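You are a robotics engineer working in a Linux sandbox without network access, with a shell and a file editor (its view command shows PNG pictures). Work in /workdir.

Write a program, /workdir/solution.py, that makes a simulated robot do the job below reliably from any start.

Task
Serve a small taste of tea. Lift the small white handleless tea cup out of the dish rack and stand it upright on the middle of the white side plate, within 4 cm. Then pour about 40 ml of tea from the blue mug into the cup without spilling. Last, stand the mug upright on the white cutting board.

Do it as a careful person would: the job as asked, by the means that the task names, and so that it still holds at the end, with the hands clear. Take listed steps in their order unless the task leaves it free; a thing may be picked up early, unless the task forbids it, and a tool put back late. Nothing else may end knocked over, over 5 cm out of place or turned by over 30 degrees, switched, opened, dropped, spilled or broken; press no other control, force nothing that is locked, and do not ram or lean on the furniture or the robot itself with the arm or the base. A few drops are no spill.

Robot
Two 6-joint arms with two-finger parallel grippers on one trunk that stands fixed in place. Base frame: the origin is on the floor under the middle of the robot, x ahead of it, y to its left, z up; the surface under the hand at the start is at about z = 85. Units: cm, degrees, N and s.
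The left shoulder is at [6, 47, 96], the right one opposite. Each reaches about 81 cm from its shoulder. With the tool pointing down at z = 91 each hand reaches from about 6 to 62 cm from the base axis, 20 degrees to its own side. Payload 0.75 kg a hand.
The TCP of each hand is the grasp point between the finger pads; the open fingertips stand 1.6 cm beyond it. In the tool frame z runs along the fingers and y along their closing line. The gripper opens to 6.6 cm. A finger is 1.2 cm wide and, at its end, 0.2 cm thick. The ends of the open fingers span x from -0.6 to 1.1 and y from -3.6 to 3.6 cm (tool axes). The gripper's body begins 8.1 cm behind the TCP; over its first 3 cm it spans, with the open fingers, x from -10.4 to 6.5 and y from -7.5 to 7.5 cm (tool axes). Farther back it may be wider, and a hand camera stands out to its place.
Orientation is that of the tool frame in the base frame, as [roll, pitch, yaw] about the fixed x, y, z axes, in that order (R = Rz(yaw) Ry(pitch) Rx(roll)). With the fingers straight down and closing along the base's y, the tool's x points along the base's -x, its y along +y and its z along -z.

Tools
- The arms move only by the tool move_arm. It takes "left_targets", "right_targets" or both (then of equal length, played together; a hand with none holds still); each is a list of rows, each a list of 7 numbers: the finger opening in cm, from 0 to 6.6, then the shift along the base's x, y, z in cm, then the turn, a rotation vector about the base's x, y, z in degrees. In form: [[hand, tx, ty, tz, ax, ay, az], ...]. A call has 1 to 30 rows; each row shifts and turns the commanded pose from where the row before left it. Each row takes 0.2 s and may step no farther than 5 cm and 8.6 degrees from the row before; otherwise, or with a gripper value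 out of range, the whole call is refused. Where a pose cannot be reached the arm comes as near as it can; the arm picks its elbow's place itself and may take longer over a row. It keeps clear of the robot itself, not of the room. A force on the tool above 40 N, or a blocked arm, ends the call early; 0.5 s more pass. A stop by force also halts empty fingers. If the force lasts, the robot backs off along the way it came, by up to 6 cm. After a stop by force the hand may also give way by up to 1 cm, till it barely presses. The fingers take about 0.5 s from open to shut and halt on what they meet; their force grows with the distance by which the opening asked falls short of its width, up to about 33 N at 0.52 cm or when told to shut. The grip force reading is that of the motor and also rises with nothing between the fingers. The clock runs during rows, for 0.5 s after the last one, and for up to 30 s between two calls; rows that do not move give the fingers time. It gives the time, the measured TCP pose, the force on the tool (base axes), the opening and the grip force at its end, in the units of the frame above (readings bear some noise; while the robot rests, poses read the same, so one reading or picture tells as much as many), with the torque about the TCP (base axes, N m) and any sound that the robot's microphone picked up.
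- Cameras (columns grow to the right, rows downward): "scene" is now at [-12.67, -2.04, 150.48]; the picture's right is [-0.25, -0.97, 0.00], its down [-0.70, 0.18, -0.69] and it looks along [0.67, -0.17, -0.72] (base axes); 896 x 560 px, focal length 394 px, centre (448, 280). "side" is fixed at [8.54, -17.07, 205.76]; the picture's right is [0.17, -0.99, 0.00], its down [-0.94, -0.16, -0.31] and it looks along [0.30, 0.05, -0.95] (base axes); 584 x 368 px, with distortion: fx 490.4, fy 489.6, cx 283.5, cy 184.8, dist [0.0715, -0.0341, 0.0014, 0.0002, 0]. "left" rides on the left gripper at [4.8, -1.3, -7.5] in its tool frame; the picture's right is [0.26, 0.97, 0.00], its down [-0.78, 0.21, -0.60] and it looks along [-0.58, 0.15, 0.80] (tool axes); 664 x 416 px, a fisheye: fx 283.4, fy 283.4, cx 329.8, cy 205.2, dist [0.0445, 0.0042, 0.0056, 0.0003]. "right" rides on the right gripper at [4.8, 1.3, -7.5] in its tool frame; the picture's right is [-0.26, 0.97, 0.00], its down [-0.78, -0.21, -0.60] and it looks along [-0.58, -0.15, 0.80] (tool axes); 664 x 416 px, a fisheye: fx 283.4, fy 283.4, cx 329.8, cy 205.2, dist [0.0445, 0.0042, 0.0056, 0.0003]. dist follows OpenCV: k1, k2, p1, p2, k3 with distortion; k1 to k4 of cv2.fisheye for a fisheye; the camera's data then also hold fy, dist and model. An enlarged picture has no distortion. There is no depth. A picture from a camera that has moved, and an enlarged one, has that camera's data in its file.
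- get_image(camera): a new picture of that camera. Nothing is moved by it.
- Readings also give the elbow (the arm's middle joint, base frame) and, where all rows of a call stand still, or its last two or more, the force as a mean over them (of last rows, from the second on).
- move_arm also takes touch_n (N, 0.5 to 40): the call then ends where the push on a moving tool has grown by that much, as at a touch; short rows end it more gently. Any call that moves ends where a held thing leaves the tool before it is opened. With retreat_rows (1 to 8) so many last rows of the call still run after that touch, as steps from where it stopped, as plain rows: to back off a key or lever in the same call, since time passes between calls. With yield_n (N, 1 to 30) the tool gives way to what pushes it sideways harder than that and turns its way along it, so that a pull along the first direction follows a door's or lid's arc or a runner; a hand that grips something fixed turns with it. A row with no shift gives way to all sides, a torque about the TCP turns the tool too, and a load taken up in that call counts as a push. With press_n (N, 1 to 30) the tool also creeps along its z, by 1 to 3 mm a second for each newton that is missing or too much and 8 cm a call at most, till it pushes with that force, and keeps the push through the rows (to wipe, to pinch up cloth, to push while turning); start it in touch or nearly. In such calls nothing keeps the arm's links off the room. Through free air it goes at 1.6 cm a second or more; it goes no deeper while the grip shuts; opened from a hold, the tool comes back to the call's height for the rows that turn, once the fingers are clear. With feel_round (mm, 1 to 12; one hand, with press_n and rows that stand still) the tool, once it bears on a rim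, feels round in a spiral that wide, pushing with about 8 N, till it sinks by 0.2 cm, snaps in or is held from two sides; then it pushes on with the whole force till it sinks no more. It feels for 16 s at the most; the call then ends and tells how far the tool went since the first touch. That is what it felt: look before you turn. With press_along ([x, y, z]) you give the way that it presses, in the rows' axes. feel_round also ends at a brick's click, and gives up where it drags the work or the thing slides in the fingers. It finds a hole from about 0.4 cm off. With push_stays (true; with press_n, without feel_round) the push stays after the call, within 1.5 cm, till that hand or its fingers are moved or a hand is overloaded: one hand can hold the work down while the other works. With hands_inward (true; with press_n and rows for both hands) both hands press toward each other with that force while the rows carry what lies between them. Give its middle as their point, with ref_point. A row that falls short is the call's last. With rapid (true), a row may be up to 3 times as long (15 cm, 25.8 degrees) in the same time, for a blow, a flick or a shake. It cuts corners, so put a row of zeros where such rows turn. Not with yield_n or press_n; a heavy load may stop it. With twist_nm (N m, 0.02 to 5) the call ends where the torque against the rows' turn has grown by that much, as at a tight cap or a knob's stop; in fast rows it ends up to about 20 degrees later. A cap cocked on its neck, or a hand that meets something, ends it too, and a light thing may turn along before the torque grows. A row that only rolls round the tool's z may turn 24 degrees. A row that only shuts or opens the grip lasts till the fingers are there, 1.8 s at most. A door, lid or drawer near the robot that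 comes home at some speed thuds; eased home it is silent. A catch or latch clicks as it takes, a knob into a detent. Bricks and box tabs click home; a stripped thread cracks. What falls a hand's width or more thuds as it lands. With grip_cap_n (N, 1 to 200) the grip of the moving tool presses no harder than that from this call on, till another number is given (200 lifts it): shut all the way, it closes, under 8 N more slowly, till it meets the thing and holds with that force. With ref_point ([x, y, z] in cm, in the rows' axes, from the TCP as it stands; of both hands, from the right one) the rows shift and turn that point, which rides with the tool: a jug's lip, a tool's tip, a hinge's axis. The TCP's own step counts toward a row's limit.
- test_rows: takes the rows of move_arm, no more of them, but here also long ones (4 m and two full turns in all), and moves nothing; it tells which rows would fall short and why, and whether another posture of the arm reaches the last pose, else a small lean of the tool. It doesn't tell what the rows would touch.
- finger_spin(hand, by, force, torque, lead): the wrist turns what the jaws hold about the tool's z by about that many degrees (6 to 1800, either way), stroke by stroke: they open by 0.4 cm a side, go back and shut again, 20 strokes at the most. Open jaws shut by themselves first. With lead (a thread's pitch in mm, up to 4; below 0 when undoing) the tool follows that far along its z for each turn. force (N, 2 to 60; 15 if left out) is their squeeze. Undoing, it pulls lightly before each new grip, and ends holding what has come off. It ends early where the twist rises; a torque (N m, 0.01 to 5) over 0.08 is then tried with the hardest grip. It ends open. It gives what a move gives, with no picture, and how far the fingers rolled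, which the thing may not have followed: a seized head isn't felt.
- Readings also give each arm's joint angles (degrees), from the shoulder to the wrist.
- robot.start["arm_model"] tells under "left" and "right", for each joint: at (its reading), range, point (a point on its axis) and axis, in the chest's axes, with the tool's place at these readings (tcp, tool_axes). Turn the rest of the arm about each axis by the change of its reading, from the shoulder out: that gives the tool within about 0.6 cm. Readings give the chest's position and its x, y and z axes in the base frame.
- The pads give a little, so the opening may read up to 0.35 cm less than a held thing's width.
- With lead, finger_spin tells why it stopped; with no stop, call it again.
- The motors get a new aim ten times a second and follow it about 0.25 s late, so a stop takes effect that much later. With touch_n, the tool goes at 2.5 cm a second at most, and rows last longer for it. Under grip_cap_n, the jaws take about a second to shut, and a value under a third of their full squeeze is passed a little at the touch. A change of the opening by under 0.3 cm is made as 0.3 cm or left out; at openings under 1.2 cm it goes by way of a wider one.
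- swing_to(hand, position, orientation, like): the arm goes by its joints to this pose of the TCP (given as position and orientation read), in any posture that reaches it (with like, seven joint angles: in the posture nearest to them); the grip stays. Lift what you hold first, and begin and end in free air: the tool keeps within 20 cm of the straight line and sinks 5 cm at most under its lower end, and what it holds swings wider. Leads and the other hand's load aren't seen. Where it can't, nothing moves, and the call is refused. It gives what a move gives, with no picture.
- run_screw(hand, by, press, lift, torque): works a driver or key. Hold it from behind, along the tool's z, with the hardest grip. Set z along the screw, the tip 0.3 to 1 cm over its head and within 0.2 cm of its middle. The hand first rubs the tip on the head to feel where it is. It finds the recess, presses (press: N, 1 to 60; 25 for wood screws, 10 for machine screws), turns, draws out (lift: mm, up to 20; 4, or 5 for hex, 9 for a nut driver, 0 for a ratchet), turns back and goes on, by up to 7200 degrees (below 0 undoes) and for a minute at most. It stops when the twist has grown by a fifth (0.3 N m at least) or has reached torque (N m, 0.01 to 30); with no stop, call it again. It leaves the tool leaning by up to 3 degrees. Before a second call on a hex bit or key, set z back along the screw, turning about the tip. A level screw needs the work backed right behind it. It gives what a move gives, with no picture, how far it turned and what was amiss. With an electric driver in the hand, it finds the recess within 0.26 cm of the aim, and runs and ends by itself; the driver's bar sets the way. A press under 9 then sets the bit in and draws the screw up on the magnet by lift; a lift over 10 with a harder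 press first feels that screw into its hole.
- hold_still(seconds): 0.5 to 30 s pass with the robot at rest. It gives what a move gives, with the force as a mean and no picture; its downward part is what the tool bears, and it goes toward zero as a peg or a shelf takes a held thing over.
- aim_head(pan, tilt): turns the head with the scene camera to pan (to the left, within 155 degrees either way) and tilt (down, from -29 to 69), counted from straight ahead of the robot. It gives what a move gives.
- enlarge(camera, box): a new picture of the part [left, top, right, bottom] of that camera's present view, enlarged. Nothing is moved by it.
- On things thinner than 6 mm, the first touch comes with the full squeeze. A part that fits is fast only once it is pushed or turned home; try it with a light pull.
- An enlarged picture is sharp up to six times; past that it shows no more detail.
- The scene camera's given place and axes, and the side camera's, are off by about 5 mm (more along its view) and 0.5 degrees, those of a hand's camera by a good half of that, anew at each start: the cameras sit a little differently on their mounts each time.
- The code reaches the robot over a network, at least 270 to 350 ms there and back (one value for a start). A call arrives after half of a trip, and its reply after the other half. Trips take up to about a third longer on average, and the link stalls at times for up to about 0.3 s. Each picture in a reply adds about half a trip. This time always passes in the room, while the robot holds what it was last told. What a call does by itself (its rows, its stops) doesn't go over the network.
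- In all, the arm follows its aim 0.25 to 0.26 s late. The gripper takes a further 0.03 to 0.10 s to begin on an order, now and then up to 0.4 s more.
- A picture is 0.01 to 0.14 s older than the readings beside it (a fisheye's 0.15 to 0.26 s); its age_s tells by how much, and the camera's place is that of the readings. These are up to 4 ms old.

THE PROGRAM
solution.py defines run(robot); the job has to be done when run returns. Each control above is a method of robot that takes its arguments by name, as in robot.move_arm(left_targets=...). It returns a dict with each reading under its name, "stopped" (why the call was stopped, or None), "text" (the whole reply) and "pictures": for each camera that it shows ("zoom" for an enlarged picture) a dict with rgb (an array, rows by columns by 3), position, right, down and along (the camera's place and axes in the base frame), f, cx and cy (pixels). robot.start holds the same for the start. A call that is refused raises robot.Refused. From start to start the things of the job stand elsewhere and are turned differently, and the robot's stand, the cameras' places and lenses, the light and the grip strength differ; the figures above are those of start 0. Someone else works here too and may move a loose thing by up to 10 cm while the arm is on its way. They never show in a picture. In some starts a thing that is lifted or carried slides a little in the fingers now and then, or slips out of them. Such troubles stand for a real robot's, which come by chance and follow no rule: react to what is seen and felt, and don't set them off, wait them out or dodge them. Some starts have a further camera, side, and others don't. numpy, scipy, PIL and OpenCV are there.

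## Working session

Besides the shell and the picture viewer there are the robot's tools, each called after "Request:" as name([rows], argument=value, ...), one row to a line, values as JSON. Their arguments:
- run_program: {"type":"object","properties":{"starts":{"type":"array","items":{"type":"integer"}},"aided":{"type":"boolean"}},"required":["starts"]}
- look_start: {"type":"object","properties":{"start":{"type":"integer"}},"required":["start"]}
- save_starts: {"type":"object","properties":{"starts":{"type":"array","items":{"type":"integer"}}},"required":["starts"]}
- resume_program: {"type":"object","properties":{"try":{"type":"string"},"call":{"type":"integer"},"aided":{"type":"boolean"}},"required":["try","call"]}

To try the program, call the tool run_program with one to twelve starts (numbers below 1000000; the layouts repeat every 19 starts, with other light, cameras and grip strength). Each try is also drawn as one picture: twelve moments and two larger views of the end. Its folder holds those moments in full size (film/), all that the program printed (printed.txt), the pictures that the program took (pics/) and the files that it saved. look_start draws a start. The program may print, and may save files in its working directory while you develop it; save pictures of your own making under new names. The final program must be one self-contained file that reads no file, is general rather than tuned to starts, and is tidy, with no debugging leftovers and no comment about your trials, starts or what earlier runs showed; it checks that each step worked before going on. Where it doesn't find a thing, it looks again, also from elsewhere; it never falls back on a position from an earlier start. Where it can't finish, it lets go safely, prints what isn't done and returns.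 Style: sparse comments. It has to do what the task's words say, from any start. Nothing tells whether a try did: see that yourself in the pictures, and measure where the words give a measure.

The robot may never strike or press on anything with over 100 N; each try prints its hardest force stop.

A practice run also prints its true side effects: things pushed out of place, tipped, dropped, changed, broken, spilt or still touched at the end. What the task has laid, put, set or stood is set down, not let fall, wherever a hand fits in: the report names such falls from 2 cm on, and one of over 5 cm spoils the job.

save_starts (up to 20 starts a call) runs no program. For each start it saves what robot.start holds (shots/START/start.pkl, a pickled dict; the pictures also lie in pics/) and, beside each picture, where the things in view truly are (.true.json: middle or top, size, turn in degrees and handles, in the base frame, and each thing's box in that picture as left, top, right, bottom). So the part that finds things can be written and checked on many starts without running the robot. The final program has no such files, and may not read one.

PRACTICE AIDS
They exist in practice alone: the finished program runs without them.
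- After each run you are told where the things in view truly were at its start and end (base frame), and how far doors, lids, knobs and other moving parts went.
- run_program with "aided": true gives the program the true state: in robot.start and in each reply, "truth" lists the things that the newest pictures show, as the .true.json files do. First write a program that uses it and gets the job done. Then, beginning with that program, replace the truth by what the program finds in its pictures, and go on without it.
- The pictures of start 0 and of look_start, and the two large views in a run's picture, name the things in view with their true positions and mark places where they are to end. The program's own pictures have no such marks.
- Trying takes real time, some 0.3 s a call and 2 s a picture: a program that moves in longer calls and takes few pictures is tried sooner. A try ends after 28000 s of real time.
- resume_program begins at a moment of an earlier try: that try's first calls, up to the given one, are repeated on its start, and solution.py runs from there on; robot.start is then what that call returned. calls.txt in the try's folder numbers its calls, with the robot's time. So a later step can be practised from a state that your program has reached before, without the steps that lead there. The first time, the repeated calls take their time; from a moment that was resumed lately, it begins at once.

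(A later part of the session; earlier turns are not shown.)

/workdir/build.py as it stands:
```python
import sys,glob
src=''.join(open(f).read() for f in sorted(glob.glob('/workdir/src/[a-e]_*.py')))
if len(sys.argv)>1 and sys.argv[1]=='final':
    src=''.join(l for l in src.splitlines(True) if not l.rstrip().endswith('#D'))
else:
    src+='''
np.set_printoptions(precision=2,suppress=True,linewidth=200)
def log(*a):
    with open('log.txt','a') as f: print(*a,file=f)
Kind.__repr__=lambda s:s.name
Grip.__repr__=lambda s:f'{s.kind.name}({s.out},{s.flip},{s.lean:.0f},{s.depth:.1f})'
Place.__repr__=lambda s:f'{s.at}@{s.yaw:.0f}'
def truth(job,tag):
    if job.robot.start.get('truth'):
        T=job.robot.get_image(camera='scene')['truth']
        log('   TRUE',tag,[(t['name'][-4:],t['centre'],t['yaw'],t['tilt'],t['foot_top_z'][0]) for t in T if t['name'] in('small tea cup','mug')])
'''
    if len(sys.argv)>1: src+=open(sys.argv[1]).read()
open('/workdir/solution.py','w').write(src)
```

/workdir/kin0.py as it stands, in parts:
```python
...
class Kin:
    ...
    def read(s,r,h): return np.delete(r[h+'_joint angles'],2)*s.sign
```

```bash
cd /workdir; python3 build.py final; awk 'length>120' solution.py; grep -n "log(\|truth\|#D" solution.py | grep -v np.log; python3 -m pyflakes solution.py 2>/dev/null; python3 -c "import solution"; cp solution.py solution_final_c.py; wc -l solution.py; diff solution_final_b.py solution.py
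```

```text
1315 solution.py
13c13
< COUNTER, COUNTER_FRONT = 85.0, 24.5
---
> COUNTER, COUNTER_THICK = 85.0, 3.0
15,16c15,17
< LIFT = 3.5
< THINGS = 'plate', 'board', 'rack', 'mug', 'cup'
---
> LIFT, EDGE_MARGIN = 3.5, 3.2
> EMPTY_GAP = 0.1
> THINGS = 'edge', 'plate', 'board', 'rack', 'mug', 'cup'
196a198,206
> def find_edge(pic):
>     """The counter's front edge, from where its dark face ends above the pale doors."""
>     xs = np.arange(18, 36, 0.1)
>     strip = grid(xs, np.arange(-15, 25.0), COUNTER - COUNTER_THICK)
>     profile = np.median(sample(whiteness(pic), project(pic, strip)), 1)
>     fall = profile[:-10] - profile[10:]
>     return fall.max(), Place(np.array([xs[5 + fall.argmax()], 0, COUNTER]))
> 
> 
478a489,491
>     def posture(self, pose):
>         return self.inverse(*self.ease(*pose, np.zeros(3), self.REACH))
> 
511a525
>                 self.holds = self.holds if self.gap > EMPTY_GAP else None
674c688
<     """The places of the plate, board, rack, cup and mug in the head camera's frame."""
---
>     """The places of the things on the counter, and of its edge, in the head camera's frame."""
705,707c719,724
<         """The free room around a vessel that stands here, on the bare counter or wholly on the board."""
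<         skip = kind.name, 'counter', *['board'] * self.on_board(place.at, kind.radius + 0.5)
<         return self.clearance(placed(vessel_balls(kind), place.at, rot_z(place.yaw)), skip)
---
>         """The free room around a vessel that stands here, on the bare counter or well within its own support."""
>         skip = [kind.name, 'counter']
>         skip += ['board'] * self.on_board(place.at, kind.radius + 0.5)
>         skip += ['plate'] * (kind is CUP and bool(apart(place.at, self['plate'].at) < 2))
>         to_edge = place.at[0] - self['edge'].at[0] - EDGE_MARGIN
>         return min(to_edge, self.clearance(placed(vessel_balls(kind), place.at, rot_z(place.yaw)), skip))
729c746
<         """The cost of gripping in this pose; infinite where it can't be done."""
---
>         """The cost of gripping in this pose: high where the hand must tip to reach, infinite where it can't."""
731c748
<         q = self.arm.inverse(*pose) if stretch < Arm.REACH else None
---
>         q = self.arm.posture(pose) if stretch < Arm.REACH + (0 if grip.lean else 3) else None
737c754
<         return excess @ excess if room > 1 else np.inf
---
>         return excess @ excess + self.DETOUR * max(0, stretch - Arm.REACH) if room > 1 else np.inf
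754c771
<     def handovers(self, kind, turns, giver):
---
>     def handovers(self, kind, turns):
757,758c774,775
<         xs = COUNTER_FRONT + kind.radius + 1 - giver.offset[0] + np.r_[0, 1, 2:18:2]
<         for at in grid(xs, np.arange(-13, 20.0), COUNTER + kind.height).reshape(-1, 3):
---
>         xs = self.world['edge'].at[0] + EDGE_MARGIN + np.r_[1.3:5, 6:17:2]
>         for at in grid(xs, np.arange(-14, 20.0), COUNTER + kind.height).reshape(-1, 3):
762,767c779,781
<                 pose = grip.upright(shifted_by(place, self.arm.offset))
<                 if self.arm.stretch(*pose) > Arm.REACH - 0.7:
<                     continue
<                 room = self.world.room_for(kind, place)
<                 if room > 1.2:
<                     cost = max(0, 4 - room) ** 2 + abs(at[0] - xs[1]) / 5 + abs(at[1]) / 6
---
>                 pose = grip.upright(shifted_by(place, self.arm.offset - 0.7 * heading(out)))
>                 if self.arm.stretch(*pose) < Arm.REACH + 2.5 and (room := self.world.room_for(kind, place)) > 1.2:
>                     cost = max(0, 4 - room) ** 2 + abs(at[0] - xs[2]) / 5 + abs(at[1]) / 6
769c783
<         return sorted(options, key=lambda option: option[0])[:240]
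---
>         return sorted(options, key=lambda option: option[0])
773,774c787
<         seen = shifted_by(place, -self.arm.offset)
<         return (seen.at[0] > COUNTER_FRONT + grip.kind.radius and self.world.room_for(grip.kind, seen) > 1
---
>         return (self.world.room_for(grip.kind, shifted_by(place, -self.arm.offset)) > 0.8
777c790,799
<     def carry(self, grip, goals, q):
---
>     def refuges(self, kind, below):
>         """Free places around this one in the arm's frame, as (cost, place)."""
>         options, centre = [], below.at - self.arm.offset
>         for at in centre + grid(*[np.arange(-15, 15.1, 1.25)] * 2, 0).reshape(-1, 3):
>             place = Place(np.r_[at[:2], self.world.rim_height(kind, at)], below.yaw)
>             if (room := self.world.room_for(kind, place)) > 1.5:
>                 options.append((apart(at, centre) + max(0, 2.5 - room), place))
>         return options
> 
>     def carry(self, grip, goals, q, heights=(LIFT, 6.5, 12)):
781c803,805
<         for cost, goal in goals:
---
>         for cost, goal in sorted(goals, key=lambda option: option[0]):
>             if len(ends) > 200:
>                 break
785c809
<                 ends.append((cost + abs(self.arm.inverse(*pose)[5] - q[5]) / 120, goal))
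---
>                 ends.append((cost + abs(self.arm.posture(pose)[5] - q[5]) / 120, goal))
790c814
<             for height in (LIFT, 6.5, 12):
---
>             for height in heights:
834c858
<                 lift = self.arm.route([grip.upright(place, LIFT)], 4, grip.rim, self.arm.inverse(*grip.upright(place)))
---
>                 lift = self.arm.route([grip.upright(place, LIFT)], 4, grip.rim, self.arm.posture(grip.upright(place)))
846c870
< FINDERS = {'plate': find_plate, 'board': find_board, 'rack': find_rack}
---
> FINDERS = {'edge': find_edge, 'plate': find_plate, 'board': find_board, 'rack': find_rack}
966c990
<         if arm.gap < 0.1:
---
>         if arm.gap <= EMPTY_GAP:
1029c1053
<             if 0.1 < arm.gap < 1.8:
---
>             if EMPTY_GAP < arm.gap < 1.8:
1079,1080c1103,1105
<         if not final:
<             return self.planner(self.left).handovers(MUG, (-105, -90, -75, 75, 90, 105), arm)
---
>         if not final:  # the mug comes to the cup from the right
>             options = self.planner(self.left).handovers(MUG, (-105, -90, -75, 75, 90, 105))
>             return [(cost, place) for cost, place in options if place.at[1] < self.world['cup'].at[1]]
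1089c1114
<             return options + [(cost, replace(place, yaw=yaw)) for cost, place in other.handovers(CUP, (0,), arm)[:60]
---
>             return options + [(cost, replace(place, yaw=yaw)) for cost, place in other.handovers(CUP, (0,))[:60]
1091c1116
<         return options + other.handovers(MUG, (-150, -110, -70, 70, 110, 150, 180), arm)
---
>         return options + other.handovers(MUG, (-150, -110, -70, 70, 110, 150, 180))
1197c1222
<                 if self.served():
---
>                 if self.served(3.5):
1211,1212c1236,1237
<     def served(self):
<         return self.in_cup > SERVING - 4
---
>     def served(self, shortfall=5.5):
>         return self.in_cup > SERVING - shortfall
1230,1231c1255,1256
<             _, grip = planner.pinch(MUG, POUR_GRIPS, planner.approach)
<             if grip and self.in_mug:
---
>             cost, grip = planner.pinch(MUG, POUR_GRIPS, planner.approach)
>             if grip and self.in_mug and all(cost < detour for detour, _ in self.goals(self.left, MUG, False)):
1244a1270,1280
>     def retreat(self, arm):
>         """Bring the held vessel over the nearest place where it may be left, no higher than need be."""
>         self.check_held(arm)
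>         planner, grip, below = self.planner(arm), arm.holds, self.beneath(arm)
>         if planner.may_stand(grip, below):
>             return
>         if grip.lean:
>             return self.put(arm, grip.kind is CUP or self.served())
>         _, goal, qs = planner.carry(grip, planner.refuges(grip.kind, below), arm.joints, (1, LIFT, 6.5, 12))
>         self.convey(arm, qs, 0.6)
> 
1246,1252c1282,1289
<         """Stand what the arm holds right below; where that is unsafe, try to carry it to its goal first."""
<         try:
<             self.check_held(arm)
<             if not self.planner(arm).may_stand(arm.holds, self.beneath(arm)):
<                 self.put(arm, arm.holds.kind is CUP or self.served())
<         except Setback as setback:
<             print('Setback:', setback)
---
>         """Set down what the arm holds as soon as that is safe."""
>         for _ in range(3):
>             try:
>                 if arm.holds:
>                     self.retreat(arm)
>                 break
>             except Setback as setback:
>                 print('Setback:', setback)
```

Request:
run_program(starts=[1068,1064,1069,1075,1061,1072,1058,1059,1060,1067,1065,1071])

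```text
start 1068: the program ran to its end; ended at 393 s after 243 calls; force stops 0; side effects: none; picture: runs/060_start1068/film.png
truly, at the start (base frame, cm): small tea cup middle [58.0, -2.8, 93.2], turned -90.0 degrees; side plate top [35.9, 23.6, 85.6], turned 71.0 degrees; mug middle [33.6, -1.6, 89.7], turned -42.0 degrees; board top [40.5, -36.7, 86.1], turned -3.0 degrees; beaded rice bowl middle [62.1, -11.3, 123.6], turned -60.0 degrees; side plate middle [35.9, 23.6, 86.0], turned 71.0 degrees; dish rack middle [63.0, 0.7, 106.0], turned -90.0 degrees; plastic board middle [40.5, -36.7, 85.5], turned -3.0 degrees; cream soup bowl middle [60.2, 6.5, 97.8], turned -90.0 degrees; cream soup bowl middle [60.2, 6.4, 96.4], turned -90.0 degrees; beaded rice bowl middle [60.3, -12.8, 92.8], turned -90.0 degrees; cream soup bowl middle [60.2, 6.5, 95.1], turned -90.0 degrees; cream soup bowl middle [60.3, 6.5, 93.7], turned -90.0 degrees; cream soup bowl middle [60.3, 6.5, 92.4], turned -90.0 degrees
truly, at the end (base frame, cm): small tea cup middle [35.5, 23.9, 89.1], turned -26.0 degrees; side plate top [35.9, 23.6, 85.6], turned 72.0 degrees; mug middle [41.2, -36.6, 90.8], turned -15.0 degrees; board top [40.5, -36.7, 86.1], turned -3.0 degrees; plastic board middle [40.5, -36.7, 85.5], turned -3.0 degrees; side plate middle [35.9, 23.6, 86.0], turned 72.0 degrees; scrubbing brush middle [63.0, -52.7, 89.2], turned -90.0 degrees
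truly, parts that move: rice cooker heat dial turns from 210 (shut) to 0 (open) degrees: 210 at the start, 210 to 210 on the way, 210 at the end; left store cupboard door turns from 0 (shut) to 108 (open) degrees: 0 at the start, 0 to 0 on the way, 0 at the end
Setback: the mug has slid in the fingers
Done: about 46 ml in the cup.

start 1064: the program ran to its end; ended at 334 s after 197 calls; force stops 0; side effects: none; picture: runs/060_start1064/film.png
truly, at the start (base frame, cm): small tea cup middle [58.0, -7.8, 93.2], turned -90.0 degrees; side plate top [35.0, 9.1, 85.6], turned 176.0 degrees; mug middle [32.2, -12.5, 89.7], turned 132.0 degrees; board top [38.1, -39.7, 86.1], turned -94.0 degrees; beaded rice bowl middle [62.1, -16.3, 123.6], turned -60.0 degrees; plastic board middle [38.1, -39.7, 85.5], turned -94.0 degrees; beaded rice bowl middle [60.3, -17.8, 92.8], turned -90.0 degrees; dish rack middle [63.0, -4.3, 106.0], turned -90.0 degrees
truly, at the end (base frame, cm): small tea cup middle [35.9, 8.5, 89.1], turned -44.0 degrees; side plate top [35.0, 9.1, 85.6], turned 176.0 degrees; mug middle [36.9, -37.8, 90.8], turned 121.0 degrees; board top [38.1, -39.7, 86.1], turned -94.0 degrees; plastic board middle [38.1, -39.7, 85.5], turned -94.0 degrees
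truly, parts that move: rice cooker heat dial turns from 210 (shut) to 0 (open) degrees: 210 at the start, 210 to 210 on the way, 210 at the end; left store cupboard door turns from 0 (shut) to 108 (open) degrees: 0 at the start, 0 to 0 on the way, 0 at the end
Done: about 41 ml in the cup.

start 1069: the program ran to its end; ended at 369 s after 229 calls; force stops 0; side effects: none; picture: runs/060_start1069/film.png
truly, at the start (base frame, cm): small tea cup middle [58.0, -2.8, 93.2], turned -90.0 degrees; side plate top [34.7, 20.8, 85.6], turned 79.0 degrees; mug middle [36.2, -3.8, 89.7], turned -47.0 degrees; board top [38.0, -40.1, 86.1], turned -108.0 degrees; side plate middle [34.7, 20.8, 86.0], turned 79.0 degrees; beaded rice bowl middle [62.1, -11.3, 123.6], turned -60.0 degrees; dish rack middle [63.0, 0.7, 106.0], turned -90.0 degrees; cream soup bowl middle [60.2, 6.5, 97.8], turned -90.0 degrees; cream soup bowl middle [60.2, 6.4, 96.4], turned -90.0 degrees; cream soup bowl middle [60.2, 6.5, 95.1], turned -90.0 degrees; cream soup bowl middle [60.3, 6.5, 93.7], turned -90.0 degrees; cream soup bowl middle [60.3, 6.5, 92.4], turned -90.0 degrees; beaded rice bowl middle [60.3, -12.8, 92.8], turned -90.0 degrees; plastic board middle [38.0, -40.1, 85.5], turned -108.0 degrees
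truly, at the end (base frame, cm): small tea cup middle [34.4, 20.8, 89.1], turned -59.0 degrees; side plate top [34.7, 20.8, 85.6], turned 79.0 degrees; mug middle [39.9, -38.9, 90.8], turned 36.0 degrees; board top [38.0, -40.1, 86.1], turned -108.0 degrees; plastic board middle [38.0, -40.1, 85.5], turned -108.0 degrees; side plate middle [34.7, 20.8, 86.0], turned 79.0 degrees; scrubbing brush middle [63.0, -52.7, 89.2], turned -90.0 degrees
truly, parts that move: rice cooker heat dial turns from 210 (shut) to 0 (open) degrees: 210 at the start, 210 to 210 on the way, 210 at the end; left store cupboard door turns from 0 (shut) to 108 (open) degrees: 0 at the start, 0 to 0 on the way, 0 at the end
Done: about 35 ml in the cup.

start 1075: the program ran to its end; ended at 376 s after 226 calls; force stops 0; side effects: none; picture: runs/060_start1075/film.png
truly, at the start (base frame, cm): small tea cup middle [58.0, -2.8, 93.2], turned -90.0 degrees; side plate top [37.2, 24.9, 85.6], turned 154.0 degrees; mug middle [34.2, 2.6, 89.7], turned 149.0 degrees; board top [34.7, -33.7, 86.1], turned 86.0 degrees; beaded rice bowl middle [62.1, -11.3, 123.6], turned -60.0 degrees; side plate middle [37.2, 24.9, 86.0], turned 154.0 degrees; plastic board middle [34.7, -33.7, 85.5], turned 86.0 degrees; dish rack middle [63.0, 0.8, 106.0], turned -90.0 degrees; beaded rice bowl middle [60.3, -12.8, 92.8], turned -90.0 degrees; cream soup bowl middle [60.2, 6.5, 97.8], turned -90.0 degrees; cream soup bowl middle [60.2, 6.4, 96.4], turned -90.0 degrees; cream soup bowl middle [60.2, 6.5, 95.1], turned -90.0 degrees
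truly, at the end (base frame, cm): small tea cup middle [37.1, 24.9, 89.1], turned -70.0 degrees; side plate top [37.2, 24.9, 85.6], turned 154.0 degrees; mug middle [34.2, -32.2, 90.8], turned 123.0 degrees; board top [34.7, -33.7, 86.1], turned 86.0 degrees; plastic board middle [34.7, -33.7, 85.5], turned 86.0 degrees; side plate middle [37.2, 24.9, 86.0], turned 154.0 degrees
truly, parts that move: rice cooker heat dial turns from 210 (shut) to 0 (open) degrees: 210 at the start, 210 to 210 on the way, 210 at the end; left store cupboard door turns from 0 (shut) to 108 (open) degrees: 0 at the start, 0 to 0 on the way, 0 at the end
Done: about 41 ml in the cup.

start 1061: the program ran to its end; ended at 283 s after 162 calls; force stops 0; side effects: none; picture: runs/060_start1061/film.png
truly, at the start (base frame, cm): small tea cup middle [58.0, -2.8, 93.2], turned -90.0 degrees; side plate top [36.2, 11.1, 85.6], turned -3.0 degrees; mug middle [33.0, -6.9, 89.7], turned 178.0 degrees; board top [37.4, -34.0, 86.1], turned -4.0 degrees; beaded rice bowl middle [62.1, -11.3, 123.6], turned -60.0 degrees; plastic board middle [37.4, -34.0, 85.5], turned -4.0 degrees; beaded rice bowl middle [60.3, -12.8, 92.8], turned -90.0 degrees; dish rack middle [63.0, 0.8, 106.0], turned -90.0 degrees; cream soup bowl middle [60.2, 6.5, 97.8], turned -90.0 degrees; side plate middle [36.2, 11.1, 86.0], turned -3.0 degrees
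truly, at the end (base frame, cm): small tea cup middle [37.0, 10.3, 89.1], turned -25.0 degrees; side plate top [36.2, 11.1, 85.6], turned -3.0 degrees; mug middle [35.4, -33.2, 90.8], turned 141.0 degrees; plastic board middle [37.4, -34.0, 85.5], turned -4.0 degrees
truly, parts that move: rice cooker heat dial turns from 210 (shut) to 0 (open) degrees: 210 at the start, 210 to 210 on the way, 210 at the end; left store cupboard door turns from 0 (shut) to 108 (open) degrees: 0 at the start, 0 to 0 on the way, 0 at the end
Done: about 42 ml in the cup.

start 1072: the program ran to its end; ended at 354 s after 228 calls; force stops 0; side effects: none; picture: runs/060_start1072/film.png
truly, at the start (base frame, cm): small tea cup middle [58.0, -2.8, 93.2], turned -90.0 degrees; side plate top [34.7, 23.2, 85.6], turned 101.0 degrees; mug middle [38.7, -3.8, 89.7], turned -122.0 degrees; board top [47.4, -39.8, 86.1], turned 87.0 degrees; beaded rice bowl middle [62.1, -11.3, 123.6], turned -60.0 degrees; side plate middle [34.7, 23.2, 86.0], turned 101.0 degrees; beaded rice bowl middle [60.3, -12.8, 92.8], turned -90.0 degrees; dish rack middle [63.0, 0.7, 106.0], turned -90.0 degrees; plastic board middle [47.4, -39.8, 85.5], turned 87.0 degrees
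truly, at the end (base frame, cm): small tea cup middle [34.5, 23.8, 89.1], turned -67.0 degrees; side plate top [34.7, 23.2, 85.6], turned 101.0 degrees; mug middle [47.8, -42.8, 90.8], turned -98.0 degrees; board top [47.4, -39.8, 86.1], turned 87.0 degrees; plastic board middle [47.4, -39.8, 85.5], turned 87.0 degrees; side plate middle [34.7, 23.2, 86.0], turned 101.0 degrees
truly, parts that move: rice cooker heat dial turns from 210 (shut) to 0 (open) degrees: 210 at the start, 210 to 210 on the way, 210 at the end; left store cupboard door turns from 0 (shut) to 108 (open) degrees: 0 at the start, 0 to 0 on the way, 0 at the end
Done: about 35 ml in the cup.

start 1058: the program ran to its end; ended at 384 s after 236 calls; force stops 0; side effects: none; picture: runs/060_start1058/film.png
truly, at the start (base frame, cm): small tea cup middle [58.0, -2.8, 93.2], turned -90.0 degrees; side plate top [38.9, 18.8, 85.6], turned -81.0 degrees; mug middle [36.0, -6.5, 89.7], turned 142.0 degrees; board top [38.4, -33.8, 86.1], turned 175.0 degrees; beaded rice bowl middle [62.1, -11.3, 123.6], turned -60.0 degrees; plastic board middle [38.4, -33.8, 85.5], turned 175.0 degrees; beaded rice bowl middle [60.3, -12.8, 92.8], turned -90.0 degrees; dish rack middle [63.0, 0.7, 106.0], turned -90.0 degrees; side plate middle [38.9, 18.8, 86.0], turned -81.0 degrees; cream soup bowl middle [60.2, 6.5, 97.8], turned -90.0 degrees; cream soup bowl middle [60.2, 6.4, 96.4], turned -90.0 degrees
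truly, at the end (base frame, cm): small tea cup middle [38.6, 19.7, 89.1], turned -80.0 degrees; side plate top [38.9, 18.8, 85.6], turned -81.0 degrees; mug middle [36.8, -33.4, 90.8], turned 140.0 degrees; board top [38.4, -33.8, 86.1], turned 175.0 degrees; plastic board middle [38.4, -33.8, 85.5], turned 175.0 degrees; side plate middle [38.9, 18.8, 86.0], turned -81.0 degrees; scrubbing brush middle [63.0, -52.7, 89.2], turned -90.0 degrees
truly, parts that move: rice cooker heat dial turns from 210 (shut) to 0 (open) degrees: 210 at the start, 210 to 210 on the way, 210 at the end; left store cupboard door turns from 0 (shut) to 108 (open) degrees: 0 at the start, 0 to 0 on the way, 0 at the end
Done: about 35 ml in the cup.

start 1059: the program ran to its end; ended at 413 s after 245 calls; force stops 0; side effects: none; picture: runs/060_start1059/film.png
truly, at the start (base frame, cm): small tea cup middle [58.0, -7.8, 93.2], turned -90.0 degrees; side plate top [37.2, 18.1, 85.6], turned -109.0 degrees; mug middle [31.5, -18.2, 89.7], turned 151.0 degrees; board top [40.7, -46.9, 86.1], turned -40.0 degrees; beaded rice bowl middle [62.1, -16.3, 123.6], turned -60.0 degrees; dish rack middle [63.0, -4.2, 106.0], turned -90.0 degrees; beaded rice bowl middle [60.3, -17.8, 92.8], turned -90.0 degrees; plastic board middle [40.7, -46.9, 85.5], turned -40.0 degrees
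truly, at the end (base frame, cm): small tea cup middle [37.2, 18.3, 89.1], turned -39.0 degrees; side plate top [37.2, 18.1, 85.6], turned -109.0 degrees; mug middle [38.9, -46.0, 90.8], turned 118.0 degrees; board top [40.7, -46.9, 86.1], turned -40.0 degrees; plastic board middle [40.7, -46.9, 85.5], turned -40.0 degrees; side plate middle [37.2, 18.1, 86.0], turned -109.0 degrees
truly, parts that move: rice cooker heat dial turns from 210 (shut) to 0 (open) degrees: 210 at the start, 210 to 210 on the way, 210 at the end; left store cupboard door turns from 0 (shut) to 108 (open) degrees: 0 at the start, 0 to 0 on the way, 0 at the end
Done: about 44 ml in the cup.

start 1060: the program ran to its end; ended at 392 s after 238 calls; force stops 0; side effects: none; picture: runs/060_start1060/film.png
truly, at the start (base frame, cm): small tea cup middle [58.0, 2.2, 93.2], turned -90.0 degrees; side plate top [36.7, 22.1, 85.6], turned 9.0 degrees; mug middle [39.5, -6.3, 89.7], turned 179.0 degrees; board top [39.8, -36.2, 86.1], turned 37.0 degrees; beaded rice bowl middle [62.1, -6.3, 123.6], turned -60.0 degrees; side plate middle [36.7, 22.1, 86.0], turned 9.0 degrees; dish rack middle [63.0, 5.8, 106.0], turned -90.0 degrees; beaded rice bowl middle [60.3, -7.8, 92.8], turned -90.0 degrees; plastic board middle [39.8, -36.2, 85.5], turned 37.0 degrees
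truly, at the end (base frame, cm): small tea cup middle [35.5, 22.1, 89.1], turned -50.0 degrees; side plate top [36.7, 22.1, 85.6], turned 9.0 degrees; mug middle [37.8, -35.6, 90.8], turned 152.0 degrees; board top [39.8, -36.2, 86.1], turned 37.0 degrees; plastic board middle [39.8, -36.2, 85.5], turned 37.0 degrees; side plate middle [36.7, 22.1, 86.0], turned 9.0 degrees; scrubbing brush middle [63.0, -47.7, 89.2], turned -90.0 degrees
truly, parts that move: rice cooker heat dial turns from 210 (shut) to 0 (open) degrees: 210 at the start, 210 to 210 on the way, 210 at the end; left store cupboard door turns from 0 (shut) to 108 (open) degrees: 0 at the start, 0 to 0 on the way, 0 at the end
Done: about 39 ml in the cup.

start 1067: the program ran to its end; ended at 343 s after 213 calls; force stops 0; side effects: none; picture: runs/060_start1067/film.png
truly, at the start (base frame, cm): small tea cup middle [58.0, -7.8, 93.2], turned -90.0 degrees; side plate top [36.0, 11.3, 85.6], turned 24.0 degrees; mug middle [44.3, -10.0, 89.7], turned 76.0 degrees; board top [41.6, -43.6, 86.1], turned -82.0 degrees; beaded rice bowl middle [62.1, -16.3, 123.6], turned -60.0 degrees; plastic board middle [41.6, -43.6, 85.5], turned -82.0 degrees; beaded rice bowl middle [60.3, -17.8, 92.8], turned -90.0 degrees; dish rack middle [63.0, -4.3, 106.0], turned -90.0 degrees
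truly, at the end (base frame, cm): small tea cup middle [35.9, 10.6, 89.1], turned -51.0 degrees; side plate top [36.0, 11.3, 85.6], turned 24.0 degrees; mug middle [42.6, -44.0, 90.8], turned -28.0 degrees; board top [41.6, -43.6, 86.1], turned -82.0 degrees; plastic board middle [41.6, -43.6, 85.5], turned -82.0 degrees
truly, parts that move: rice cooker heat dial turns from 210 (shut) to 0 (open) degrees: 210 at the start, 210 to 210 on the way, 210 at the end; left store cupboard door turns from 0 (shut) to 108 (open) degrees: 0 at the start, 0 to 0 on the way, 0 at the end
Done: about 44 ml in the cup.

start 1065: the program ran to its end; ended at 381 s after 215 calls; force stops 0; side effects: none; picture: runs/060_start1065/film.png
truly, at the start (base frame, cm): small tea cup middle [58.0, -2.8, 93.2], turned -90.0 degrees; side plate top [37.9, 15.4, 85.6], turned 179.0 degrees; mug middle [38.6, -3.5, 89.7], turned 166.0 degrees; board top [37.0, -31.0, 86.1], turned -90.0 degrees; beaded rice bowl middle [62.1, -11.3, 123.6], turned -60.0 degrees; plastic board middle [37.0, -31.0, 85.5], turned -90.0 degrees; dish rack middle [63.0, 0.8, 106.0], turned -90.0 degrees; beaded rice bowl middle [60.3, -12.8, 92.8], turned -90.0 degrees
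truly, at the end (base frame, cm): small tea cup middle [37.9, 14.8, 89.1], turned -24.0 degrees; side plate top [37.9, 15.4, 85.6], turned 179.0 degrees; mug middle [35.2, -29.1, 90.8], turned 128.0 degrees; board top [37.0, -31.0, 86.1], turned -90.0 degrees; plastic board middle [37.0, -31.0, 85.5], turned -90.0 degrees; scrubbing brush middle [63.0, -52.7, 89.2], turned -90.0 degrees
truly, parts that move: rice cooker heat dial turns from 210 (shut) to 0 (open) degrees: 210 at the start, 210 to 210 on the way, 210 at the end; left store cupboard door turns from 0 (shut) to 108 (open) degrees: 0 at the start, 0 to 0 on the way, 0 at the end
Setback: the mug has slid in the fingers
Done: about 39 ml in the cup.

start 1071: the program ran to its end; ended at 476 s after 282 calls; force stops 0; side effects: none; picture: runs/060_start1071/film.png
truly, at the start (base frame, cm): small tea cup middle [58.0, -2.8, 93.2], turned -90.0 degrees; side plate top [37.8, 17.5, 85.6], turned -84.0 degrees; mug middle [42.9, -14.4, 89.7], turned 36.0 degrees; board top [40.8, -34.4, 86.1], turned -174.0 degrees; beaded rice bowl middle [62.1, -11.3, 123.6], turned -60.0 degrees; plastic board middle [40.8, -34.4, 85.5], turned -174.0 degrees; beaded rice bowl middle [60.3, -12.8, 92.8], turned -90.0 degrees; dish rack middle [63.0, 0.8, 106.0], turned -90.0 degrees; side plate middle [37.8, 17.5, 86.0], turned -84.0 degrees; cream soup bowl middle [60.2, 6.5, 97.8], turned -90.0 degrees; cream soup bowl middle [60.2, 6.4, 96.4], turned -90.0 degrees
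truly, at the end (base frame, cm): small tea cup middle [37.8, 17.4, 89.1], turned -39.0 degrees; side plate top [37.8, 17.5, 85.6], turned -84.0 degrees; mug middle [42.6, -34.2, 90.8], turned 10.0 degrees; board top [40.8, -34.4, 86.1], turned -175.0 degrees; plastic board middle [40.8, -34.4, 85.5], turned -175.0 degrees; side plate middle [37.8, 17.5, 86.0], turned -84.0 degrees; scrubbing brush middle [63.0, -52.7, 89.2], turned -90.0 degrees
truly, parts that move: rice cooker heat dial turns from 210 (shut) to 0 (open) degrees: 210 at the start, 210 to 210 on the way, 210 at the end; left store cupboard door turns from 0 (shut) to 108 (open) degrees: 0 at the start, 0 to 0 on the way, 0 at the end
Setback: the mug has slid in the fingers
Setback: the mug has slid in the fingers
Done: about 36 ml in the cup.
```

```bash
cd /workdir && ls -d runs/060* && cmp solution.py solution_final_c.py && wc solution.py && ls runs/060_start1068 runs/060_start1068/film
```

```text
runs/060_start1058
runs/060_start1059
runs/060_start1060
runs/060_start1061
runs/060_start1064
runs/060_start1065
runs/060_start1067
runs/060_start1068
runs/060_start1069
runs/060_start1071
runs/060_start1072
runs/060_start1075
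 1315  7836 61943 solution.py
runs/060_start1068:
calls.txt
film
film.png
pics
printed.txt
solution.py

runs/060_start1068/film:
00_0s.png
01_23s.png
02_50s.png
03_79s.png
04_103s.png
05_128s.png
06_152s.png
07_182s.png
08_220s.png
09_301s.png
10_365s.png
11_393s.png
```

View /workdir/runs/060_start1068/film.png

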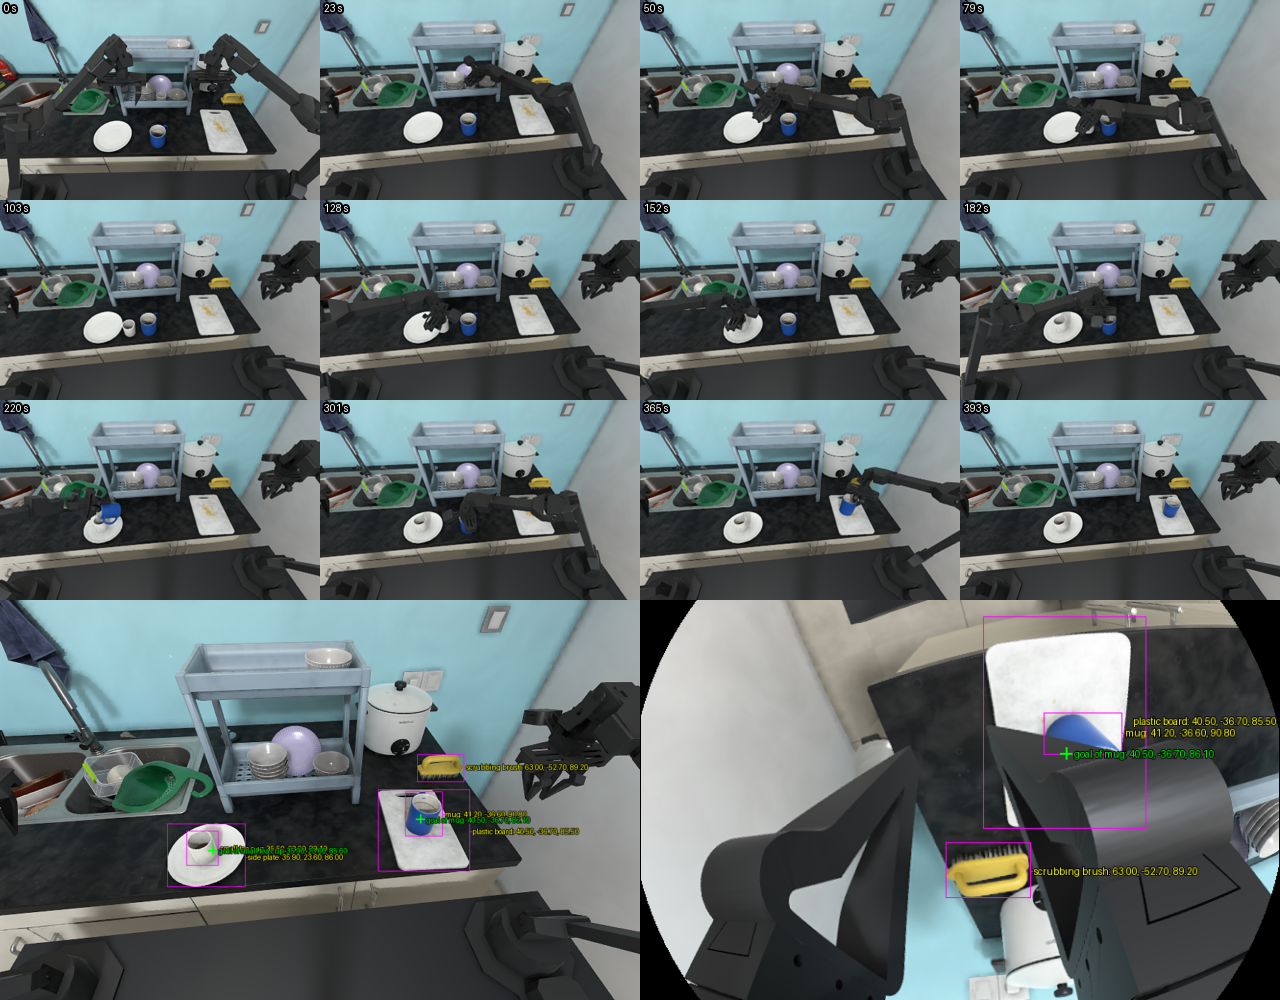

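```bash
cd /workdir && for d in runs/060_start*; do echo "== $d"; cat $d/printed.txt | tail -12; done
```

```text
== runs/060_start1058
Done: about 35 ml in the cup.
== runs/060_start1059
Done: about 44 ml in the cup.
== runs/060_start1060
Done: about 39 ml in the cup.
== runs/060_start1061
Done: about 42 ml in the cup.
== runs/060_start1064
Done: about 41 ml in the cup.
== runs/060_start1065
Setback: the mug has slid in the fingers
Done: about 39 ml in the cup.
== runs/060_start1067
Done: about 44 ml in the cup.
== runs/060_start1068
Setback: the mug has slid in the fingers
Done: about 46 ml in the cup.
== runs/060_start1069
Done: about 35 ml in the cup.
== runs/060_start1071
Setback: the mug has slid in the fingers
Setback: the mug has slid in the fingers
Done: about 36 ml in the cup.
== runs/060_start1072
Done: about 35 ml in the cup.
== runs/060_start1075
Done: about 41 ml in the cup.
```

```bash
cd /workdir && python3 - <<'E'
from PIL import Image, ImageDraw
import glob
ds=sorted(glob.glob('runs/060_start*'))
W,H=448,280
M=Image.new('RGB',(W*3,H*4))
for i,d in enumerate(ds):
    f=sorted(glob.glob(d+'/film/*.png'))[-1]
    im=Image.open(f).convert('RGB')
    print(d,f,im.size)
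    w,h=im.size
    im=im.crop((int(w*0.15),int(h*0.3),int(w*0.85),h)).resize((W,H),Image.LANCZOS)
    ImageDraw.Draw(im).text((4,H-14),d[-4:],fill=(255,255,0))
    M.paste(im,((i%3)*W,(i//3)*H))
M.save('/tmp/ends060.png')
E
ls runs/060_start1068/pics | tail -20; ls shots | head -3; cat shots/$(ls shots | head -1)/pics/*scene*.true.json 2>/dev/null | head -60
```

```text
runs/060_start1058 runs/060_start1058/film/11_384s.png (640, 400)
runs/060_start1059 runs/060_start1059/film/11_413s.png (640, 400)
runs/060_start1060 runs/060_start1060/film/11_392s.png (640, 400)
runs/060_start1061 runs/060_start1061/film/11_283s.png (640, 400)
runs/060_start1064 runs/060_start1064/film/11_334s.png (640, 400)
runs/060_start1065 runs/060_start1065/film/11_381s.png (640, 400)
runs/060_start1067 runs/060_start1067/film/11_343s.png (640, 400)
runs/060_start1068 runs/060_start1068/film/11_393s.png (640, 400)
runs/060_start1069 runs/060_start1069/film/11_369s.png (640, 400)
runs/060_start1071 runs/060_start1071/film/11_476s.png (640, 400)
runs/060_start1072 runs/060_start1072/film/11_354s.png (640, 400)
runs/060_start1075 runs/060_start1075/film/11_376s.png (640, 400)
247_right.json
247_right.png
249_right.json
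249_right.png
251_right.json
251_right.png
253_right.json
253_right.png
256_right.json
256_right.png
258_scene.json
258_scene.png
259_right.json
259_right.png
277_scene.json
277_scene.png
278_zoom.json
278_zoom.png
279_zoom.json
279_zoom.png
0
1
10
{"time_s": 0.0, "things": [{"name": "small tea cup", "centre": [58.0, -7.8, 93.2], "size": [6.2, 6.2, 7.0], "yaw": -90.0, "tilt": 0, "foot_top_z": [89.7, 96.7], "box": [382, 212, 411, 238]}, {"name": "side plate", "top": [35.0, 9.1, 85.6], "size": [11.7, 11.7], "yaw": 176.0}, {"name": "mug", "centre": [32.2, -12.5, 89.7], "size": [11.6, 7.8, 9.5], "yaw": 132.0, "tilt": 0, "foot_top_z": [85.0, 94.5], "handles": [[28.6, -8.5, 90.5]], "box": [425, 287, 471, 347]}, {"name": "board", "top": [38.1, -39.7, 86.1], "size": [27.6, 17.1], "yaw": -94.0}, {"name": "beaded rice bowl", "centre": [62.1, -16.3, 123.6], "size": [11.6, 11.6, 6.3], "yaw": -60.0, "tilt": 0, "foot_top_z": [120.5, 126.8], "box": [391, 54, 456, 86]}, {"name": "plastic board", "centre": [38.1, -39.7, 85.5], "size": [30.0, 19.0, 1.1], "yaw": -94.0, "tilt": 0, "foot_top_z": [85.0, 86.1], "box": [483, 254, 637, 336]}, {"name": "dish rack", "centre": [63.0, -4.3, 106.0], "size": [43.6, 22.4, 42.0], "yaw": -90.0, "tilt": 0, "foot_top_z": [85.0, 127.0], "box": [212, 40, 484, 295]}, {"name": "beaded rice bowl", "centre": [60.3, -17.8, 92.8], "size": [11.6, 11.6, 6.3], "yaw": -90.0, "tilt": 0, "foot_top_z": [89.7, 96.0], "box": [413, 196, 462, 232]}]}
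```

View /tmp/ends060.png

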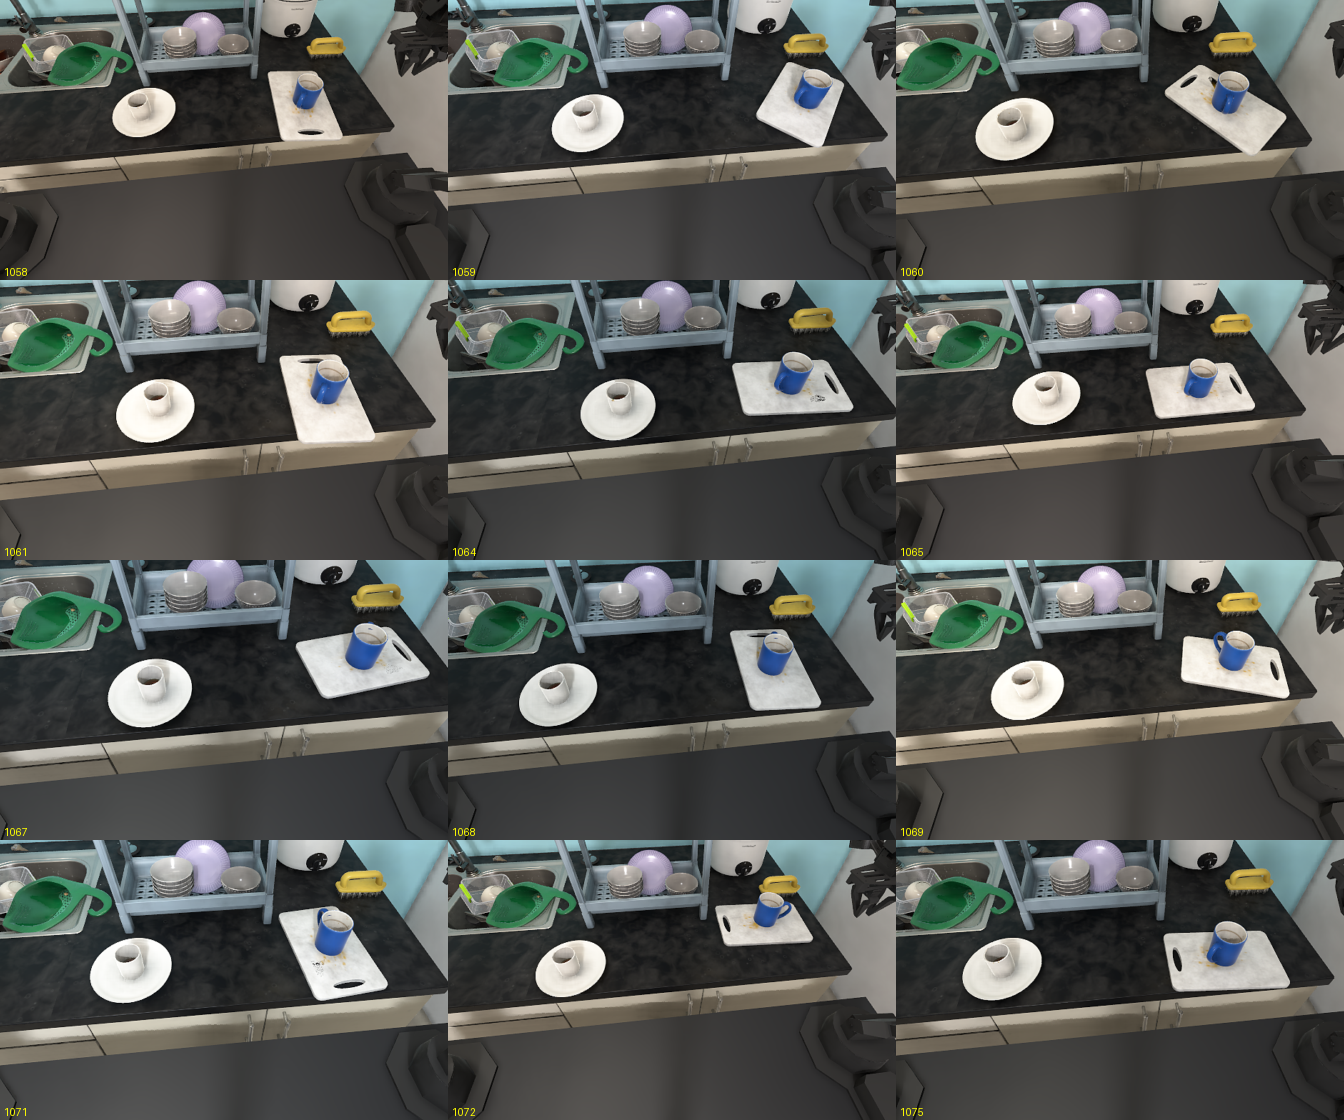

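```bash
cd /workdir && python3 - <<'E'
from PIL import Image, ImageDraw
import glob
ds=sorted(glob.glob('runs/060_start*'))
W,H=330,260
M=Image.new('RGB',(W*4,H*3))
for i,d in enumerate(ds):
    z=sorted(glob.glob(d+'/pics/*_zoom.png'))
    print(d,[x.split('/')[-1] for x in z[-4:]], Image.open(z[-1]).size, Image.open(z[-2]).size)
    im=Image.open(z[-2]).convert('RGB')
    im.thumbnail((W,H))
    ImageDraw.Draw(im).text((4,4),d[-4:]+' '+open(d+'/printed.txt').read().split('about')[-1][:6],fill=(255,0,0))
    M.paste(im,((i%4)*W,(i//4)*H))
M.save('/tmp/z060.png')
E
grep -n "def " solution.py | sed -n 1,200p
```

```text
runs/060_start1058 ['215_zoom.png', '216_zoom.png', '268_zoom.png', '269_zoom.png'] (896, 560) (896, 560)
runs/060_start1059 ['222_zoom.png', '223_zoom.png', '279_zoom.png', '280_zoom.png'] (896, 560) (896, 560)
runs/060_start1060 ['220_zoom.png', '221_zoom.png', '272_zoom.png', '273_zoom.png'] (896, 560) (896, 560)
runs/060_start1061 ['143_zoom.png', '144_zoom.png', '190_zoom.png', '191_zoom.png'] (896, 560) (896, 560)
runs/060_start1064 ['179_zoom.png', '180_zoom.png', '227_zoom.png', '228_zoom.png'] (896, 560) (896, 560)
runs/060_start1065 ['202_zoom.png', '203_zoom.png', '248_zoom.png', '249_zoom.png'] (896, 560) (896, 560)
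runs/060_start1067 ['193_zoom.png', '194_zoom.png', '244_zoom.png', '245_zoom.png'] (896, 560) (896, 560)
runs/060_start1068 ['233_zoom.png', '234_zoom.png', '278_zoom.png', '279_zoom.png'] (896, 560) (896, 560)
runs/060_start1069 ['207_zoom.png', '208_zoom.png', '261_zoom.png', '262_zoom.png'] (896, 560) (896, 560)
runs/060_start1071 ['269_zoom.png', '270_zoom.png', '317_zoom.png', '318_zoom.png'] (896, 560) (896, 560)
runs/060_start1072 ['211_zoom.png', '212_zoom.png', '264_zoom.png', '265_zoom.png'] (896, 560) (896, 560)
runs/060_start1075 ['211_zoom.png', '212_zoom.png', '260_zoom.png', '261_zoom.png'] (896, 560) (896, 560)
57:def unit(v):
61:def level(v):
65:def wrap(angle):
69:def heading(angle):
74:def bearing(v):
78:def apart(a, b):
82:def rot_y(angle):
87:def rot_z(angle):
92:def rotation(vector):
96:def rotvec(matrix):
100:def angle_between(a, b):
104:def align(a, b):
110:def across(n):
115:def ring(centre, normal, radius, count):
121:def grid(xs, ys, z):
127:def project(pic, points):
139:def sample(image, uv):
146:def whiteness(pic):
150:def warmth(pic):
155:def blueness(pic):
160:def slopes(image, sigma):
166:def edge_parts(slope, normal):
172:def edge_score(slope, normal, full):
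177:def search_outline(pic, centre, span, shapes, step, blur, full):
193:def circles(edges):
198:def find_edge(pic):
207:def find_plate(pic):
213:def find_board(pic):
224:def find_rack(pic):
239:def find_mug(pic):
251:def find_handle(pic, rim):
259:    def score(yaw):
265:def outline(pic, centre, normal, radius, count):
273:def fit_rim(pic, image, centre, normal, edges, span, depth, tilt, full=0.08):
299:    def pose(x):
302:    def misses(x):
305:    def residuals(x):
333:def fit_vessel(pic, kind, centre, normal, span, depth, tilt):
338:def fit_standing(pic, kind, guess, span):
348:def read_tea(pic, kind, rim):
365:    def shifted(profile, cm):
383:def lip_height(tilt):
388:def dose_tilts(start, peak, per_row=1):
395:def dose_volume(tea, peak):
406:def dose_peak(tea, amount):
421:    def __init__(self, robot, side):
438:    def joints(self):
442:    def position(self):
446:    def axes(self):
450:    def gap(self):
453:    def forward(self, q):
460:    def stretch(self, position, axes):
463:    def inverse(self, position, axes, near=np.array([0, 0, 0, 0, 45.0, 0])):
478:    def ease(self, position, axes, pivot, limit):
489:    def posture(self, pose):
492:    def leg(self, q, start, end, pivot, pace, limit, long_way):
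508:    def route(self, poses, pace, pivot=np.zeros(3), q=None, limit=COMFORT):
519:    def send(self, rows):
528:    def trace(self, poses):
537:    def command(self, q):
543:    def drive(self, qs, slowness):
555:    def follow(self, qs):
565:    def run(self, qs, tolerance, corrections=3):
582:    def go(self, poses, pace, tolerance, pivot=np.zeros(3), limit=COMFORT):
585:    def set_fingers(self, opening):
590:    def lower(self, pose):
601:    def picture(self):
616:    def axes(self):
621:    def point(self):
627:    def rim(self):
632:    def foot(self):
636:    def lip(self):
640:    def opening(self):
643:    def pose(self, rim, turn):
646:    def upright(self, place, raised=0.0):
649:    def tilted(self, lip, azimuth, tilt):
654:    def pouring(self, cup, azimuth, tilt):
660:def hand_balls(arm, opening):
670:def vessel_balls(kind):
678:def placed(balls, position, axes):
682:def beyond(excess):
690:    def knows(self, names=THINGS):
693:    def clearance(self, balls, skip=()):
711:    def in_rack(self, at):
715:    def on_board(self, at, margin):
718:    def room_for(self, kind, place):
726:    def rim_height(self, kind, at):
734:def shifted_by(place, offset):
742:    def __init__(self, world, arm):
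745:    def strain(self, pose, grip):
756:    def room(self, qs, opening, grip=None, skip=()):
766:    def roomiest(self, options, pace, grip=None):
771:    def handovers(self, kind, turns):
785:    def may_stand(self, grip, place):
790:    def refuges(self, kind, below):
799:    def carry(self, grip, goals, q, heights=(LIFT, 6.5, 12)):
823:    def approach(self, grip, q):
842:    def behind(self, grip, azimuth):
848:    def standoff(self, grip, azimuth):
852:    def pinch(self, kind, grips, onward):
876:    def __init__(self, robot):
884:    def planner(self, arm):
889:    def zoom(self, centre, radius):
895:    def examine(self, kind, guess, span, tilt=1):
908:    def search_cup(self):
921:    def locate_cup(self):
928:    def locate_mug(self):
937:    def locate(self, name):
945:    def seek(self, names, camera='scene'):
952:    def survey(self):
969:    def sight(self, arm, kind, tolerance):
987:    def check_held(self, arm):
1005:    def park(self, arm):
1020:    def convey(self, arm, qs, tolerance):
1034:    def reach(self, arm, pose, lead):
1042:    def clasp(self, arm, grip, place, lead):
1060:    def take(self, arm, grip):
1069:    def take_from_rack(self, arm):
1073:        def slanted(place, up):
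1080:        def lookout(place, up=Grip.up):
1083:        def raised(back, height, tip):
1101:    def goals(self, arm, kind, final):
1118:    def put(self, arm, final=True):
1131:    def stand(self, arm, place):
1140:    def transfer(self, kind, grips, final=True):
1155:    def measure_lip(self, arm):
1166:        def fused():
1182:    def line_up(self, arm, cup, azimuth):
1193:    def dose(self, arm, cup, azimuth, tilt):
1208:    def pour(self, arm, grip):
1233:    def cup_miss(self):
1236:    def served(self, shortfall=5.5):
1239:    def remaining(self):
1246:    def advance(self):
1263:    def beneath(self, arm):
1270:    def retreat(self, arm):
1281:    def let_go(self, arm):
1296:def run(robot):
```

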